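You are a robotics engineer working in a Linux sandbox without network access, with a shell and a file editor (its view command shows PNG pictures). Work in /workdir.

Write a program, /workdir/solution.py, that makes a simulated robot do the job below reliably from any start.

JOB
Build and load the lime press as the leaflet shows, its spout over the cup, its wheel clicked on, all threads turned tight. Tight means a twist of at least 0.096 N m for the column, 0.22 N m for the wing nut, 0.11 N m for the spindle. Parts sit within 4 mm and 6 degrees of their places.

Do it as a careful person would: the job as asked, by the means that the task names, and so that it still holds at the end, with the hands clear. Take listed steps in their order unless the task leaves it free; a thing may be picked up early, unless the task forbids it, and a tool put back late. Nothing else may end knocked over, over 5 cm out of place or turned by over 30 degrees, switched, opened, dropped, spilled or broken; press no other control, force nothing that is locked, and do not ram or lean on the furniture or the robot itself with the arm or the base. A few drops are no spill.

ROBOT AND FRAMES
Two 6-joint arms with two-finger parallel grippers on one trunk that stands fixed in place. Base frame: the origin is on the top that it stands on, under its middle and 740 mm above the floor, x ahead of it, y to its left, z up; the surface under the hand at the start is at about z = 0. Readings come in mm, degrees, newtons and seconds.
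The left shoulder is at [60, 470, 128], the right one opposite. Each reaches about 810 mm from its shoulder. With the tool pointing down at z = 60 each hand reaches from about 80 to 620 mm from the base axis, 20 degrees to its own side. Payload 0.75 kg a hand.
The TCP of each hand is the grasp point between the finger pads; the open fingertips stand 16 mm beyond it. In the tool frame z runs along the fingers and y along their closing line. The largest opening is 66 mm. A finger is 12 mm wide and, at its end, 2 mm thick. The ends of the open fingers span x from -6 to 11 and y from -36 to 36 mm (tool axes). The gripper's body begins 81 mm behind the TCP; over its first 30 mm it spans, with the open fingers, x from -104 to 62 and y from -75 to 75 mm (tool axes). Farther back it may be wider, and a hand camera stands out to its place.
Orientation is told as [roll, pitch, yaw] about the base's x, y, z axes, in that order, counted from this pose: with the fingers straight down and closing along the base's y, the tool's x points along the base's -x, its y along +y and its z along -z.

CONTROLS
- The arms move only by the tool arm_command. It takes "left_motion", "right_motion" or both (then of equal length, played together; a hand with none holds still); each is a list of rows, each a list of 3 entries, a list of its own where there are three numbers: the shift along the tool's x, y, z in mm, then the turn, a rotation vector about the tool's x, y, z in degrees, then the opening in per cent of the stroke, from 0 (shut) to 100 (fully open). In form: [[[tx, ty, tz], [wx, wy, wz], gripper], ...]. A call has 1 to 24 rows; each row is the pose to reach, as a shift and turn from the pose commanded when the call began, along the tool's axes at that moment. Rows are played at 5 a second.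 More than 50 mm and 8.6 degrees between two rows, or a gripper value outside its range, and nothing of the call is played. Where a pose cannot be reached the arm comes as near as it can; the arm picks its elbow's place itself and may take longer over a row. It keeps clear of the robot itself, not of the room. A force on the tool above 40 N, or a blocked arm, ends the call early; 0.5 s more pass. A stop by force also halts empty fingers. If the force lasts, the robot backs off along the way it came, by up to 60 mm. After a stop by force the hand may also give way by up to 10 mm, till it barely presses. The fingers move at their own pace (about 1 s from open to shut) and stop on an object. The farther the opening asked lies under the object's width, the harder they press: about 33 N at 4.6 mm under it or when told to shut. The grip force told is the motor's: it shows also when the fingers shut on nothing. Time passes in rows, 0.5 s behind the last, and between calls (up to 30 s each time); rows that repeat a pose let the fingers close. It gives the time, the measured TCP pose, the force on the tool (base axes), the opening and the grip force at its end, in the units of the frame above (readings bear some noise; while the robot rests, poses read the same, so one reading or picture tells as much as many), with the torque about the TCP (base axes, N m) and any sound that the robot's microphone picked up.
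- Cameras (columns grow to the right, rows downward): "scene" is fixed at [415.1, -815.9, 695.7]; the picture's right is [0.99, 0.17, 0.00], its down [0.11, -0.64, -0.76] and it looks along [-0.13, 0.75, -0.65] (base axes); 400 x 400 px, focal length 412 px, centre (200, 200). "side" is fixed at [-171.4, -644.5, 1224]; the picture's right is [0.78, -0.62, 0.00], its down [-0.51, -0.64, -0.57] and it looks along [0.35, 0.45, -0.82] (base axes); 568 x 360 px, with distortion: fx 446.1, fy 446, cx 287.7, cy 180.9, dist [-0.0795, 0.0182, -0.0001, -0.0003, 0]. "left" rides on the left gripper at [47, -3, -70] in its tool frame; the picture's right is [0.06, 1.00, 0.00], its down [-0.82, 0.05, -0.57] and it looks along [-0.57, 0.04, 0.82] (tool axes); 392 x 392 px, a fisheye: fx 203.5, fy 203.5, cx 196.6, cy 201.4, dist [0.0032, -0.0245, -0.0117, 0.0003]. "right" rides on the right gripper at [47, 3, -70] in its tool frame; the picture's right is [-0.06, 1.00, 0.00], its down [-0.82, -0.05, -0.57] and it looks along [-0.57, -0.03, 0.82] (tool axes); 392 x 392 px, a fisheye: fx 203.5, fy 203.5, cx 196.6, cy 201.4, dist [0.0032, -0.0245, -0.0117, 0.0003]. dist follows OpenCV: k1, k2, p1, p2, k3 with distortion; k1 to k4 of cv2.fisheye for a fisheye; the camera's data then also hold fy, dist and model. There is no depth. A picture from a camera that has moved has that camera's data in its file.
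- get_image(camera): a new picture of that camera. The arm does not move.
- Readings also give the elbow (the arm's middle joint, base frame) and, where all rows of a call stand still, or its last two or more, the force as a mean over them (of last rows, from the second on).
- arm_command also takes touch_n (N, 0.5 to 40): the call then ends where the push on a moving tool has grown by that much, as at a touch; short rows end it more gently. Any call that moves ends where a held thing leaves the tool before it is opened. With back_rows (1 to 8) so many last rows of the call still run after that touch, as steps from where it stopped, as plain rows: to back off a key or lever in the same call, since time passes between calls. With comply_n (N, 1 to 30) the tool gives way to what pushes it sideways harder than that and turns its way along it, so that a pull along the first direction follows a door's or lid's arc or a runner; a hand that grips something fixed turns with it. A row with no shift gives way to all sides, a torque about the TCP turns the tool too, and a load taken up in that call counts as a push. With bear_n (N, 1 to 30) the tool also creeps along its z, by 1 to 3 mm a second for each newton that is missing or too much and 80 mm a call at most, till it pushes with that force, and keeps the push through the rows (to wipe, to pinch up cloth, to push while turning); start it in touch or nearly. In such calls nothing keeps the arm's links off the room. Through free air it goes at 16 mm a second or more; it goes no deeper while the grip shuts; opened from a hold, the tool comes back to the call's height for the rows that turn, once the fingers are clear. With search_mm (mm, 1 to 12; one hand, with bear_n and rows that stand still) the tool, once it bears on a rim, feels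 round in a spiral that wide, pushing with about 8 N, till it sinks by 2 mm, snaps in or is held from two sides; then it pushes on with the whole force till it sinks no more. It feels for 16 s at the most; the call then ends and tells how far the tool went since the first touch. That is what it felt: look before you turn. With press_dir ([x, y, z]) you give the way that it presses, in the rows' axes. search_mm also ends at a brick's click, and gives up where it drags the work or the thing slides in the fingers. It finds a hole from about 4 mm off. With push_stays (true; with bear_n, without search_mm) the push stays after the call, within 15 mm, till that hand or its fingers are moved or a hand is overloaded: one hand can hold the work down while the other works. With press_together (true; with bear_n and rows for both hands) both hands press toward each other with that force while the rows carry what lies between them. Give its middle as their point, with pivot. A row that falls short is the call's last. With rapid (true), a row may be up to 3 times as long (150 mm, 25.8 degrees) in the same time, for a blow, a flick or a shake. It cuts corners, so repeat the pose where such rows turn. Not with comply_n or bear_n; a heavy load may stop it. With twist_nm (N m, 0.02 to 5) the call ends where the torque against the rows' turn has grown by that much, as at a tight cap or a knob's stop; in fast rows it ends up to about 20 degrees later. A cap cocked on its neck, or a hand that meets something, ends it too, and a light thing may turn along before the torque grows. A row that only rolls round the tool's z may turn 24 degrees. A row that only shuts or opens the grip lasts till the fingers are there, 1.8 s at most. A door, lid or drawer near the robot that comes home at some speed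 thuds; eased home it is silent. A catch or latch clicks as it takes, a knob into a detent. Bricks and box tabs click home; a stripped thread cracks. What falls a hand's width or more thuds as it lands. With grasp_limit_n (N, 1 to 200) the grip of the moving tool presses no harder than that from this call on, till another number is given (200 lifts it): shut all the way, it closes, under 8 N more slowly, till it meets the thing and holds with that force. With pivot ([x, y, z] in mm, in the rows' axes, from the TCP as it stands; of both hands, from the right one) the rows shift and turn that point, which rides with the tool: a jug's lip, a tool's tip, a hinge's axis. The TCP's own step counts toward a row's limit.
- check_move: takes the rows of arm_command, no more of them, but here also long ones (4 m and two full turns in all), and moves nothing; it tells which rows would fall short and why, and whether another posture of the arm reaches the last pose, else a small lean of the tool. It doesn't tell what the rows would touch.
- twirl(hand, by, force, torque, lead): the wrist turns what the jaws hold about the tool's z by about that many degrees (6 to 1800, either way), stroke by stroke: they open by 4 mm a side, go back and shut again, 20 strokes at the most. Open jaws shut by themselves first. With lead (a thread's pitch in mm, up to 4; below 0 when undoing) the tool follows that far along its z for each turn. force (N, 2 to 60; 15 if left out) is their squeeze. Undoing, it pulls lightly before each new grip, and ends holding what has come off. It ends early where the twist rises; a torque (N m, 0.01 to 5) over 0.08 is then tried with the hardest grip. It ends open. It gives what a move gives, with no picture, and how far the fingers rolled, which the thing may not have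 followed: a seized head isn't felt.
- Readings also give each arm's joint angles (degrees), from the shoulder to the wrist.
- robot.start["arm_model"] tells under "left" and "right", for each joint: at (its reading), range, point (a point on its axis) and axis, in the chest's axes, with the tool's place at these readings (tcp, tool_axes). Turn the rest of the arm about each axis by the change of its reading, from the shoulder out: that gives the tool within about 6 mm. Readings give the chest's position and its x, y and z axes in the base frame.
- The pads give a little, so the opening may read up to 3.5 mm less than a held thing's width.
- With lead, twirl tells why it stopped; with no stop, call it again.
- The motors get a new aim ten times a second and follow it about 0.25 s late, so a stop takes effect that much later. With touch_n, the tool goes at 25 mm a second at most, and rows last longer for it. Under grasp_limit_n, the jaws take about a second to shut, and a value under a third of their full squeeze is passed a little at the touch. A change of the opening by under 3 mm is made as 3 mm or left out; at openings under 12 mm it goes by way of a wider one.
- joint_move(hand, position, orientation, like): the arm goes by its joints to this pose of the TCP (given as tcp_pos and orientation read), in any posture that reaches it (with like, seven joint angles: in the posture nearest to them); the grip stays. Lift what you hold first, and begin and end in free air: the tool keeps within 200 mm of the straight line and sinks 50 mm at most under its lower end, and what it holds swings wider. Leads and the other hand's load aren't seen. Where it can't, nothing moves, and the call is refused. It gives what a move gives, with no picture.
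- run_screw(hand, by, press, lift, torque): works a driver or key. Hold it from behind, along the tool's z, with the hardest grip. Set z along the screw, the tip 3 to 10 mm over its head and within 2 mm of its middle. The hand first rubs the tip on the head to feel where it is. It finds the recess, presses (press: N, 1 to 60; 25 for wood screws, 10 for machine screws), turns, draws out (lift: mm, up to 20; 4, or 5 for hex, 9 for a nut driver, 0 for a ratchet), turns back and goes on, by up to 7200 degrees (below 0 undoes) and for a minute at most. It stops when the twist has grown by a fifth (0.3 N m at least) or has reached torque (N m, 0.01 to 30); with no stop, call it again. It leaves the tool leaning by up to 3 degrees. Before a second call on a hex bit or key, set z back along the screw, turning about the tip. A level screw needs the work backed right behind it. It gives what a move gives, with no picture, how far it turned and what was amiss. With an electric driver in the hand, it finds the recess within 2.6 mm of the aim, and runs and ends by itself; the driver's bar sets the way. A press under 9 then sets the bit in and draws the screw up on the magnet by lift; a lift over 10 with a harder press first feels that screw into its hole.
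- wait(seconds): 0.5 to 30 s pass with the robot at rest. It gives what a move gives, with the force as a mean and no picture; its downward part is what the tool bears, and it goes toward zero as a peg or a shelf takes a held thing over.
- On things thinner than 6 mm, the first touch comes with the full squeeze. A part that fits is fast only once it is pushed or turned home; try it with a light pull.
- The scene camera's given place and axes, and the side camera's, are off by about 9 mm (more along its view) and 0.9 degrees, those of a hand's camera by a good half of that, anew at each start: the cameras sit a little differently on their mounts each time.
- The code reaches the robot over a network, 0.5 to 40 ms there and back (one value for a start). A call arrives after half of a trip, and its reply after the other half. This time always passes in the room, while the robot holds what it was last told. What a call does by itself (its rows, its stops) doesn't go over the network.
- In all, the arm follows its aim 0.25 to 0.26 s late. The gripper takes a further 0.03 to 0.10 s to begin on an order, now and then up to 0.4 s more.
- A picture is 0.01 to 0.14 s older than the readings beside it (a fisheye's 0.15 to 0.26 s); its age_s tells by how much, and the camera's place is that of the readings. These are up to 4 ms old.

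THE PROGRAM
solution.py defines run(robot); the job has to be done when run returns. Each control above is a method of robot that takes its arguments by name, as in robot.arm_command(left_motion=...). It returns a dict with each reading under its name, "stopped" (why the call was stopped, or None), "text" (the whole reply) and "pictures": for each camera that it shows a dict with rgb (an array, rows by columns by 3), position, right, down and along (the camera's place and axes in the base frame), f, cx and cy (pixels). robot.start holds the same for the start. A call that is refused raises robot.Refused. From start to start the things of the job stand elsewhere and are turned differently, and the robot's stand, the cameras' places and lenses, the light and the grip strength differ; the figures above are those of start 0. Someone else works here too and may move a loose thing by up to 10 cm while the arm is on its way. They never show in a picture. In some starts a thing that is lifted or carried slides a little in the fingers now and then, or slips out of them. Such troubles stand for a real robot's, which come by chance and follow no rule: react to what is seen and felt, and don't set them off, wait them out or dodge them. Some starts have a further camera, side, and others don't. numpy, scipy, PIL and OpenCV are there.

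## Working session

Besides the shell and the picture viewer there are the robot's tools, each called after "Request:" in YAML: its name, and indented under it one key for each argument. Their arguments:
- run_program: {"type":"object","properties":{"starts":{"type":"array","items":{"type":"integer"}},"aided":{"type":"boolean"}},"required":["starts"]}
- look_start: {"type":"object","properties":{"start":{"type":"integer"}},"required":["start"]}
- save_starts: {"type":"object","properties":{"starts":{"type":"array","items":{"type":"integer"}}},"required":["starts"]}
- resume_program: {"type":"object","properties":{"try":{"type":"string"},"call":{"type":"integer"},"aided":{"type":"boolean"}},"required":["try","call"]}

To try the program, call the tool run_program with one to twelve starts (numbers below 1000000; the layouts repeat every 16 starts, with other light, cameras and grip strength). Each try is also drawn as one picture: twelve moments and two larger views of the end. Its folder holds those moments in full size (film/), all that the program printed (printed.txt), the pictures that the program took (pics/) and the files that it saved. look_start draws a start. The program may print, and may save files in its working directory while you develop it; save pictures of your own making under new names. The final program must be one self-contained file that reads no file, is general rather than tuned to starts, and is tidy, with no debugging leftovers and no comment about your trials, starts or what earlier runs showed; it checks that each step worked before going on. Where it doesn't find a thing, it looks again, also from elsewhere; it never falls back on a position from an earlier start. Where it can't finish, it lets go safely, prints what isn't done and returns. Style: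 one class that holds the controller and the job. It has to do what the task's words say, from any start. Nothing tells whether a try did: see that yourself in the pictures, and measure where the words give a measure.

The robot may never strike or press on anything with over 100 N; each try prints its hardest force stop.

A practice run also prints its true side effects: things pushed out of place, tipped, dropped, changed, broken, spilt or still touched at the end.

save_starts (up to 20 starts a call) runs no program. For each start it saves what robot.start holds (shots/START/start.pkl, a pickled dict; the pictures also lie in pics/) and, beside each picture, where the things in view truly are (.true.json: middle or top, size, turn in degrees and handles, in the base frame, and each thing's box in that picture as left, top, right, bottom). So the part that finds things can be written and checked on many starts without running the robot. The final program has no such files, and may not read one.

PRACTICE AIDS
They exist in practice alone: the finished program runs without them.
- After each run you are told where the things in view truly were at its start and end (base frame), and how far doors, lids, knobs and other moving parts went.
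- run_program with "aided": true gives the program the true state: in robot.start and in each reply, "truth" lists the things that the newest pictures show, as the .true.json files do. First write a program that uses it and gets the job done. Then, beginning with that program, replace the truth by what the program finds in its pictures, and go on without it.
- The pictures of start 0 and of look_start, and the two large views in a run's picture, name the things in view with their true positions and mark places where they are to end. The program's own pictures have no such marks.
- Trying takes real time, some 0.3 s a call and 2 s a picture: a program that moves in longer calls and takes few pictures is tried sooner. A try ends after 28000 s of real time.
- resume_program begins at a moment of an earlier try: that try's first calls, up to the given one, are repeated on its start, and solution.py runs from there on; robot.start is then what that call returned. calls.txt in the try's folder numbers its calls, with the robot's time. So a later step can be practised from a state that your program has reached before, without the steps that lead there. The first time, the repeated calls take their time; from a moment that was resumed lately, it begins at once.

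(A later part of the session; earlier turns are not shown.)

```bash
cd /workdir; wc -l src/*; cat build.sh; cat ed.py
```

```text
   148 src/a_geom.py
   266 src/b_vision.py
   199 src/c_parts.py
   305 src/d_search.py
   232 src/m_motion.py
   134 src/n_sight.py
    43 src/o_stock.py
   304 src/p_hand.py
   223 src/q_set.py
   175 src/r_turn.py
   109 src/s_job.py
    62 src/x_dbg.py
     4 src/z_run.py
  2204 total
#!/bin/bash
# build.sh [experiment file [try:call ...]]
cd /workdir; if [ -n "$1" ]; then cat src/[a-w]_*.py src/x_dbg.py $1 > solution.py; else cat src/[a-w]_*.py src/z_*.py > solution.py; fi
for a in "${@:2}"; do python3 -c "
import pickle,base64
t,n='$a'.split(':'); n=int(n); T=float([l for l in open('runs/%s/calls.txt'%t) if l.split()[:1]==[str(n)]][0].split()[1])
print('RESUME.append((%r,%d,%r))'%(T,n,base64.b64encode(pickle.load(open('runs/%s/states.pkl'%t,'rb'))[n])))" >> solution.py; done
python3 -m py_compile solution.py
import glob
def sub(a,b,n=1):
    F=[f for f in sorted(glob.glob('/workdir/src/*.py')) if a in open(f).read()]
    assert len(F)==1,(F,a); s=open(F[0]).read(); assert n!=1 or s.count(a)==1,(s.count(a),a); open(F[0],'w').write(s.replace(a,b))
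```

```bash
cd /workdir; cat src/a_geom.py src/b_vision.py
```

```text
"""Builds and loads the lime press with two arms, guided by the hand cameras."""
import contextlib
import itertools
from types import SimpleNamespace as Data

import cv2
import numpy as np
from scipy.spatial import ConvexHull

HANDS = ("left", "right")
OPEN = 66.0
DEBUG = True
X, Y, Z = np.eye(3)


# ---------------------------------------------------------------- poses (4 x 4, mm, degrees)

def unit(v):
    v = np.asarray(v, float)
    return v / (np.linalg.norm(v, axis=-1, keepdims=True) + 1e-12)


def norm(v):
    return float(np.linalg.norm(v))


def turn(vector):
    return cv2.Rodrigues(np.radians(np.asarray(vector, float)))[0]


def turn_vector(rotation):
    return np.degrees(cv2.Rodrigues(np.ascontiguousarray(rotation))[0].ravel())


def turn_onto(a, b):
    """The shortest turn that takes direction a to direction b."""
    axis = np.cross(a, b)
    return turn(unit(axis) * np.degrees(np.arctan2(norm(axis), np.dot(a, b))))


def angle(a, b):
    return float(np.degrees(np.arctan2(norm(np.cross(a, b)), np.dot(a, b))))


def heading(v):
    return float(np.degrees(np.arctan2(v[1], v[0])))


def wrap(degrees, period=360):
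    return (degrees + period / 2) % period - period / 2


def pose(position=(0, 0, 0), rotation=np.eye(3)):
    result = np.eye(4)
    result[:3, :3], result[:3, 3] = rotation, position
    return result


def inverse(frame):
    return pose(-frame[:3, :3].T @ frame[:3, 3], frame[:3, :3].T)


def place(frame, points):
    return np.asarray(points, float) @ frame[:3, :3].T + frame[:3, 3]


def moved(frame, shift):
    return pose(frame[:3, 3] + shift, frame[:3, :3])


def nudged(frame, step):
    """The frame shifted by step[:3] and turned about its origin by step[3:], in outer axes."""
    return pose(frame[:3, 3] + step[:3], turn(step[3:]) @ frame[:3, :3])


def difference(frame, other):
    """The step that nudges other onto frame."""
    return np.r_[frame[:3, 3] - other[:3, 3], turn_vector(frame[:3, :3] @ other[:3, :3].T)]


def swung(frame, centre, vector):
    rotation = turn(vector)
    return pose(centre + rotation @ (frame[:3, 3] - centre), rotation @ frame[:3, :3])


DOWN = np.diag([-1.0, 1.0, -1.0])


def tool_axes(yaw, lean=0.0):
    """Fingers down and closing level; a positive lean points them forward, away from the camera."""
    return turn(Z * yaw) @ turn(-Y * lean) @ DOWN


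# ---------------------------------------------------------------- the arms

UPPER_ARM, FOREARM, HAND_LENGTH = np.array([60.0, 0.0, 300.0]), 300.3, 199.8
WRIST_TO_TOOL = np.array([[0.0, 0.0, 1.0], [0.0, 1.0, 0.0], [-1.0, 0.0, 0.0]])
JOINT_PLAY = np.array([0.27, 0.55, 0.52, 0.2, 0.22, 0.36])
JOINT_LIMITS = np.array([[-170, -98, 24, -120, 18, -168], [170, 66, 172, 120, 121, 168]])


def arm_frames(shoulder, q):
    """Elbow, wrist, joint axes and tool pose for six joint angles (counted as on the right arm)."""
    waist = turn(Z * q[0])
    upper = waist @ turn(Y * q[1])
    fore = upper @ turn(Y * (q[2] - 90))
    rolled = fore @ turn(X * q[3])
    hand = rolled @ turn(Y * q[4])
    elbow = shoulder + upper @ UPPER_ARM
    wrist = elbow + fore[:, 0] * FOREARM
    axes = np.array([Z, waist[:, 1], waist[:, 1], fore[:, 0], rolled[:, 1], hand[:, 0]])
    return elbow, wrist, axes, pose(wrist + hand[:, 0] * HAND_LENGTH, hand @ turn(X * q[5]) @ WRIST_TO_TOOL)


def forward(shoulder, q):
    return arm_frames(shoulder, q)[3]


def joints_for(shoulder, tool):
    """Joint angles for a tool pose; beyond the reach the arm comes out straight."""
    wrist = tool[:3, 3] - HAND_LENGTH * tool[:3, 2] - shoulder
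    upper, bend = norm(UPPER_ARM), np.degrees(np.arctan2(UPPER_ARM[0], UPPER_ARM[2]))
    span = np.clip(norm(wrist), 20, upper + FOREARM - 1e-6)
    at_shoulder = np.degrees(np.arccos((upper ** 2 + span ** 2 - FOREARM ** 2) / (2 * upper * span)))
    at_elbow = np.degrees(np.arccos((upper ** 2 + FOREARM ** 2 - span ** 2) / (2 * upper * FOREARM)))
    q = [heading(wrist), angle(wrist, Z) - at_shoulder - bend, 180 - at_elbow + bend]
    m = (turn(Z * q[0]) @ turn(Y * (q[1] + q[2] - 90))).T @ tool[:3, :3] @ WRIST_TO_TOOL.T
    hand = [np.arctan2(m[1, 0], -m[2, 0]), np.arccos(np.clip(m[0, 0], -1, 1)), np.arctan2(m[0, 1], m[0, 2])]
    return np.r_[q, np.degrees(hand)]


def reach_to_spare(shoulder, tool):
    """How far a pose is from the end of the arm's reach (mm) or of a joint's range (degrees)."""
    q = joints_for(shoulder, tool)
    stretch = 603 - norm(tool[:3, 3] - HAND_LENGTH * tool[:3, 2] - shoulder)
    return min(stretch, np.delete(q - JOINT_LIMITS[0], 2).min(), (JOINT_LIMITS[1] - q).min())


def sag(shoulder, q):
    """How far the command has to lead each joint to carry the arm's own weight."""
    elbow, wrist, axes, tool = arm_frames(shoulder, q)
    hand = place(tool, [-10, 0, -110])

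    def lever(joint, pivot, mass):
        return axes[joint] @ np.cross(mass - pivot, -Z) / 300

    return -np.array([0, 0.2 * lever(1, shoulder, elbow) + 0.42 * lever(1, shoulder, hand),
                      0.52 * lever(2, elbow, hand), lever(3, wrist, hand), 0.75 * lever(4, wrist, hand), 0])


# ---------------------------------------------------------------- solids and their outlines

def circle(radius, z, centre=(0, 0), count=40):
    a = np.linspace(0, 2 * np.pi, count, endpoint=False)
    return np.c_[centre[0] + radius * np.cos(a), centre[1] + radius * np.sin(a), np.full(count, float(z))]


def solid(*corners):
    corners = np.vstack(corners).astype(float)
    faces = np.unique(np.round(ConvexHull(corners).equations, 5), axis=0)
    return Data(corners=corners, centre=corners.mean(0), faces=faces, low=corners.min(0), high=corners.max(0),
                hollow=None)


def cylinder(radius, low, high, centre=(0, 0)):
    count = 40 if radius > 12 else 24
    radius *= 1 + 3.3 / count ** 2
    return solid(circle(radius, low, centre, count), circle(radius, high, centre, count))


def box(xs, ys, zs):
    return solid(list(itertools.product(xs, ys, zs)))


def hull(corners, eye):
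    """Those corners that make the outline of a convex solid, in order."""
    rays = unit(corners - eye)
    mean = unit(rays.mean(0))
    for _ in range(20):
        worst = np.argmin(rays @ mean)
        if rays[worst] @ mean > 0.05:
            break
        mean = unit(mean + 0.2 * rays[worst])
    local = rays @ turn_onto(Z, mean + 1e-6 * X)
    flat = local[:, :2] / np.maximum(local[:, 2:], 0.01)
    return corners[cv2.convexHull(flat.astype(np.float32), returnPoints=False).ravel()]


def line_edges(chain, inside, eye, closed=True, spacing=0.011):
    """Samples along a chain of points, each as (point, point further on, point on the inner side)."""
    chain = np.vstack([chain, chain[:1]]) if closed else np.asarray(chain, float)
    run = np.r_[0, np.cumsum(np.linalg.norm(np.diff(unit(chain - eye), axis=0), axis=1) + 1e-9)]
    count = max(3, int(run[-1] / spacing))
    at = (np.arange(count) + 0.5) * run[-1] / count
    piece = np.searchsorted(run, at) - 1
    along = chain[piece + 1] - chain[piece]
    points = chain[piece] + along * ((at - run[piece]) / (run[piece + 1] - run[piece]))[:, None]
    return np.stack([points, points + 0.3 * unit(along), points + 0.3 * unit(inside - points)], 1)


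def hidden(points, eye, body):
    """Whether the solid lies between the eye and each point."""
    start = body.faces[:, :3] @ eye + body.faces[:, 3] + 0.15
    slope = (points - eye) @ body.faces[:, :3].T
    cross = -start / np.where(np.abs(slope) < 1e-9, 1e-9, slope)
    enter = np.where(slope < 0, cross, 0).max(1)
    leave = np.where(slope >= 0, cross, 1).min(1)
    return enter < leave


def gleam(form, eye, up, spacing=0.011):
    """The edges of the bands in which a round steel shape mirrors what is above it, and so looks grey."""
    pieces = []
    for body in form.solids:
        normal, ray = unit(body.corners * [1, 1, 0]), unit(body.corners - eye)
        facing = (ray * normal).sum(1, keepdims=True)
        lit = body.corners[(facing[:, 0] < 0.1) & ((ray - 2 * facing * normal) @ up > -0.1)]
        lit = lit if len(lit) > 3 else body.corners
        edges = line_edges(hull(lit, eye), lit.mean(0), eye, spacing=spacing)
        for other in form.solids:
            if other is not body:
                edges = edges[~hidden(edges[:, 0], eye, other)]
        pieces.append(edges)
    return np.vstack(pieces)


def outline(form, eye, spacing=0.011):
    """The visible edges of a shape: the outlines of its solids, its upper rims and the floor of its hollow."""
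    pieces = []
    for body in form.solids:
        edges = line_edges(hull(body.corners, eye), body.centre, eye, spacing=spacing)
        for other in form.solids:
            if other is not body:
                edges = edges[~hidden(edges[:, 0], eye, other)]
        pieces.append(edges)
    for rim in form.rims:
        if eye[2] - rim[0, 2] > 0.15 * norm(eye - rim.mean(0)):
            edges = line_edges(rim, rim.mean(0), eye, spacing=spacing)
            for body in form.solids:
                edges = edges[~hidden(edges[:, 0] + Z * 0.1, eye, body)]
            on_outline = np.linalg.norm(edges[:, None, 0] - np.vstack(pieces)[:, 0], axis=2).min(1, initial=99.0)
            pieces.append(edges[on_outline > 0.55 * spacing * norm(eye - rim.mean(0))])
    if form.hollow and eye[2] > form.hollow[2] + 10:
        radius, floor, top = form.hollow
        edges = line_edges(circle(radius, floor), Z * floor, eye, spacing=spacing)
        at_top = edges[:, 0] + (eye - edges[:, 0]) * (top - floor) / (eye[2] - floor)
        pieces.append(edges[np.hypot(*at_top[:, :2].T) < radius - 1.5])
    return np.vstack(pieces)


# ---------------------------------------------------------------- pictures

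def to_pixels(lens, points):
    """Pixels of points given in the axes of a fisheye camera."""
    off_axis = np.hypot(points[..., 0], points[..., 1]) + 1e-9
    theta = np.minimum(np.arctan2(off_axis, points[..., 2]), 1.35)
    k, t = lens.dist, theta * theta
    scale = lens.f * theta * (1 + t * (k[0] + t * (k[1] + t * (k[2] + t * k[3])))) / off_axis
    return points[..., :2] * scale[..., None] + lens.centre


def pixel_rays(lens, pixels):
    flat = (np.asarray(pixels, float) - lens.centre) / lens.f
    radius = np.linalg.norm(flat, axis=-1, keepdims=True) + 1e-9
    k, grid = lens.dist, np.linspace(0, 1.35, 200)
    t = grid * grid
    theta = np.interp(radius, grid * (1 + t * (k[0] + t * (k[1] + t * (k[2] + t * k[3])))), grid)
    return np.concatenate([flat / radius * np.sin(theta), np.cos(theta)], -1)


def project(view, points):
    return to_pixels(view.lens, (points - view.camera[:3, 3]) @ view.camera[:3, :3])


def sample(image, pixels, outside=0):
    flat = np.ascontiguousarray(pixels.reshape(-1, 2), np.float32)
    padded = np.zeros((-(-len(flat) // 1024) * 1024 or 1024, 2), np.float32)
    padded[:len(flat)] = flat
    values = cv2.remap(image, padded.reshape(-1, 1024, 2), None, cv2.INTER_LINEAR, borderValue=outside)
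    return values.reshape(-1, *image.shape[2:])[:len(flat)].reshape(*pixels.shape[:-1], *image.shape[2:])


def paint(mask, lens, seen_at, solids):
    """Marks where solids appear, given their frame in the camera's axes."""
    for body in solids:
        corners = place(seen_at, body.corners)
        if corners[:, 2].max() > 5:
            rim = line_edges(hull(corners, np.zeros(3)), corners.mean(0), np.zeros(3), spacing=0.03)[:, 0]
            cv2.fillPoly(mask, [np.round(to_pixels(lens, rim) * 8).astype(np.int32)], 1, shift=3)
    return mask


def grown(mask, pixels):
    return cv2.dilate(mask, cv2.getStructuringElement(cv2.MORPH_ELLIPSE, (2 * pixels + 1,) * 2))


def edge_hits(lens, image, blocked, edges, reach):
    """Looks across each edge sample for the picture's edge: place, outward normal and weight.

    In an image of one channel only a fall from the inside outward counts.
    """
    pixels = to_pixels(lens, edges)
    at, along = pixels[:, 0], unit(pixels[:, 1] - pixels[:, 0])
    normal = along[:, ::-1] * [1, -1]
    normal *= np.where(((pixels[:, 2] - at) * normal).sum(1) > 0, -1, 1)[:, None]
    steps = np.arange(-np.ceil(2 * reach) - 2, np.ceil(2 * reach) + 2.1) / 2
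    line = at[:, None] + steps[:, None] * normal[:, None]
    profile = sum(sample(image, line + side * along[:, None]) for side in (-1, 0, 1)) / 3
    fall = profile[:, :-2] - profile[:, 2:]
    fall = np.linalg.norm(fall, axis=2) if fall.ndim == 3 else fall
    steps, rows = steps[1:-1], np.arange(len(at))
    peak = (fall[:, 1:-1] >= fall[:, :-2]) & (fall[:, 1:-1] >= fall[:, 2:])
    best = np.argmax(fall[:, 1:-1] * peak * np.exp(-0.7 * (steps[1:-1] / reach) ** 2), 1) + 1
    left, top, right = fall[rows, best - 1], fall[rows, best], fall[rows, best + 1]
    offset = steps[best] + 0.25 * np.clip((right - left) / (2 * top - left - right + 1e-6), -2, 2)
    found = at + normal * offset[:, None]
    seen = (sample(blocked, at, 1) == 0)
    weight = np.clip(top - 0.3, 0, 1) * peak[rows, best - 1] * seen * (sample(blocked, found, 1) == 0)
    return found, normal, weight, seen


def fit(sights, frames_of, information, reaches, start=None):
    """Finds the parameters that lay model edges on picture edges, under a prior around zero.

    Each sight has lens, image, blocked and edges(eye); frames_of(x) gives the model's frame in
    the camera's axes for each of them.
    """
    x = np.zeros(len(information)) if start is None else start.copy()
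    posterior, support, count = information, 0.0, 0
    for reach in reaches:
        frames = frames_of(x)
        shifted = [frames_of(x + 0.01 * axis) for axis in np.eye(len(x))]
        slopes, gaps, weights, seen = [], [], [], []
        for index, (sight, frame) in enumerate(zip(sights, frames)):
            edges = sight.edges(inverse(frame)[:3, 3])
            found, normal, weight, shown = edge_hits(sight.lens, sight.image, sight.blocked, place(frame, edges), reach)
            points = np.array([place(each[index], edges[:, 0]) for each in [frames] + shifted])
            gap = ((to_pixels(sight.lens, points) - found) * normal).sum(2)
            slopes.append((gap[1:] - gap[0]).T * 100)
            gaps.append(gap[0]), weights.append(weight), seen.append(shown)
        slope, gap, weight, seen = np.vstack(slopes), np.hstack(gaps), np.hstack(weights), np.hstack(seen)
        step, noise = np.zeros(len(x)), max(0.9, reach / 2.5)
        for scale in np.geomspace(reach, max(0.45, reach / 6), 6):
            trust = weight / (1 + ((gap + slope @ step) / scale) ** 2) ** 1.5 / noise ** 2
            posterior = information + slope.T @ (slope * trust[:, None])
            step = -np.linalg.solve(posterior, slope.T @ (gap * trust) + information @ x)
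        x = x + step
        count = int(seen.sum())
        support = float((np.minimum(2 * weight, 1) * (np.abs(gap + slope @ step) < 0.8)).sum() / max(count, 1))
    return Data(x=x, information=posterior, support=support, count=count)


def colour_image(rgb):
    return 6 * np.log(cv2.GaussianBlur(rgb.astype(np.float32), (0, 0), 0.7) + 40)


def edge_field(image):
    """Strength and direction of the edges in an image, the direction as a doubled angle."""
    across, down = (cv2.Sobel(image, -1, *order, scale=0.125) for order in ((1, 0), (0, 1)))
    field = np.dstack([(across ** 2 - down ** 2).sum(2), (2 * across * down).sum(2)])
    strength = np.linalg.norm(field, axis=2, keepdims=True) + 1e-6
    return cv2.GaussianBlur(field / strength * np.clip(np.sqrt(strength) - 0.15, 0, 0.8), (0, 0), 0.8)


def red_image(rgb):
    r, g, b = cv2.split(cv2.GaussianBlur(rgb.astype(np.float32), (0, 0), 0.7))
    return 9 * (r - 2 * g + b) / (cv2.GaussianBlur(r, (0, 0), 4) + 80)


def grey_image(rgb):
    red, _, blue = cv2.split(np.log(cv2.GaussianBlur(rgb.astype(np.float32), (0, 0), 0.8) + 10))
    return 8 * (blue - red)


def slope_field(image):
    """The direction in which an image of one channel rises, shortened where it barely does."""
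    image = cv2.GaussianBlur(image, (0, 0), 1.0)
    field = np.dstack([cv2.Sobel(image, -1, *order, scale=0.125) for order in ((1, 0), (0, 1))])
    return field / np.maximum(np.linalg.norm(field, axis=2, keepdims=True), 0.3)


def dark_image(rgb):
    return -colour_image(rgb.max(2))


FINGER_OUTLINE = np.array([[21, 25.7, -45.8], [8.85, 0.2, 14.2], [-1, 0.1, 14.2], [-23.7, 6.1, -49.8]])


def finger_edges(width):
    pieces = []
    for side in (-1, 1):
        corners = (FINGER_OUTLINE + Y * width / 2) * [1, side, 1]
        inside = np.array([4, side * (width / 2 + 3), -8])
        for first, low, high, count in ((0, 0.25, 0.95, 12), (1, 0.15, 0.85, 4), (2, 0.04, 0.7, 12)):
            along = corners[first + 1] - corners[first]
            points = corners[first] + np.linspace(low, high, count)[:, None] * along
            pieces.append(np.stack([points, points + 0.3 * unit(along), points + 0.3 * unit(inside - points)], 1))
    return np.vstack(pieces)


def gripper_mask(lens, mount, width, size):
    """Where the gripper itself, or the rim of the lens, fills a hand camera's picture."""
    mask = np.ones(size, np.uint8)
    cv2.circle(mask, tuple(np.round(lens.centre).astype(int).tolist()), int(1.1 * lens.f), 0, -1)
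    mask[int(lens.centre[1] + 0.58 * lens.f):] = 1
    mask[:2] = mask[:, :2] = mask[:, -2:] = 1
    for side in (-1, 1):
        corners = (FINGER_OUTLINE + Y * width / 2) * [1, side, 1]
        rim = np.vstack([np.linspace(a, b, 8) for a, b in zip(corners, corners[1:])])
        rim = to_pixels(lens, place(inverse(mount), rim))
        far = lens.centre[0] + side * size[1]
        rim = np.vstack([[[far, rim[2, 1] - 12], rim[2] + [side * 25, -8]], rim[2:], [[far, size[0] * 2]]])
        cv2.fillPoly(mask, [np.round(rim).astype(np.int32)], 1)
    return mask
```

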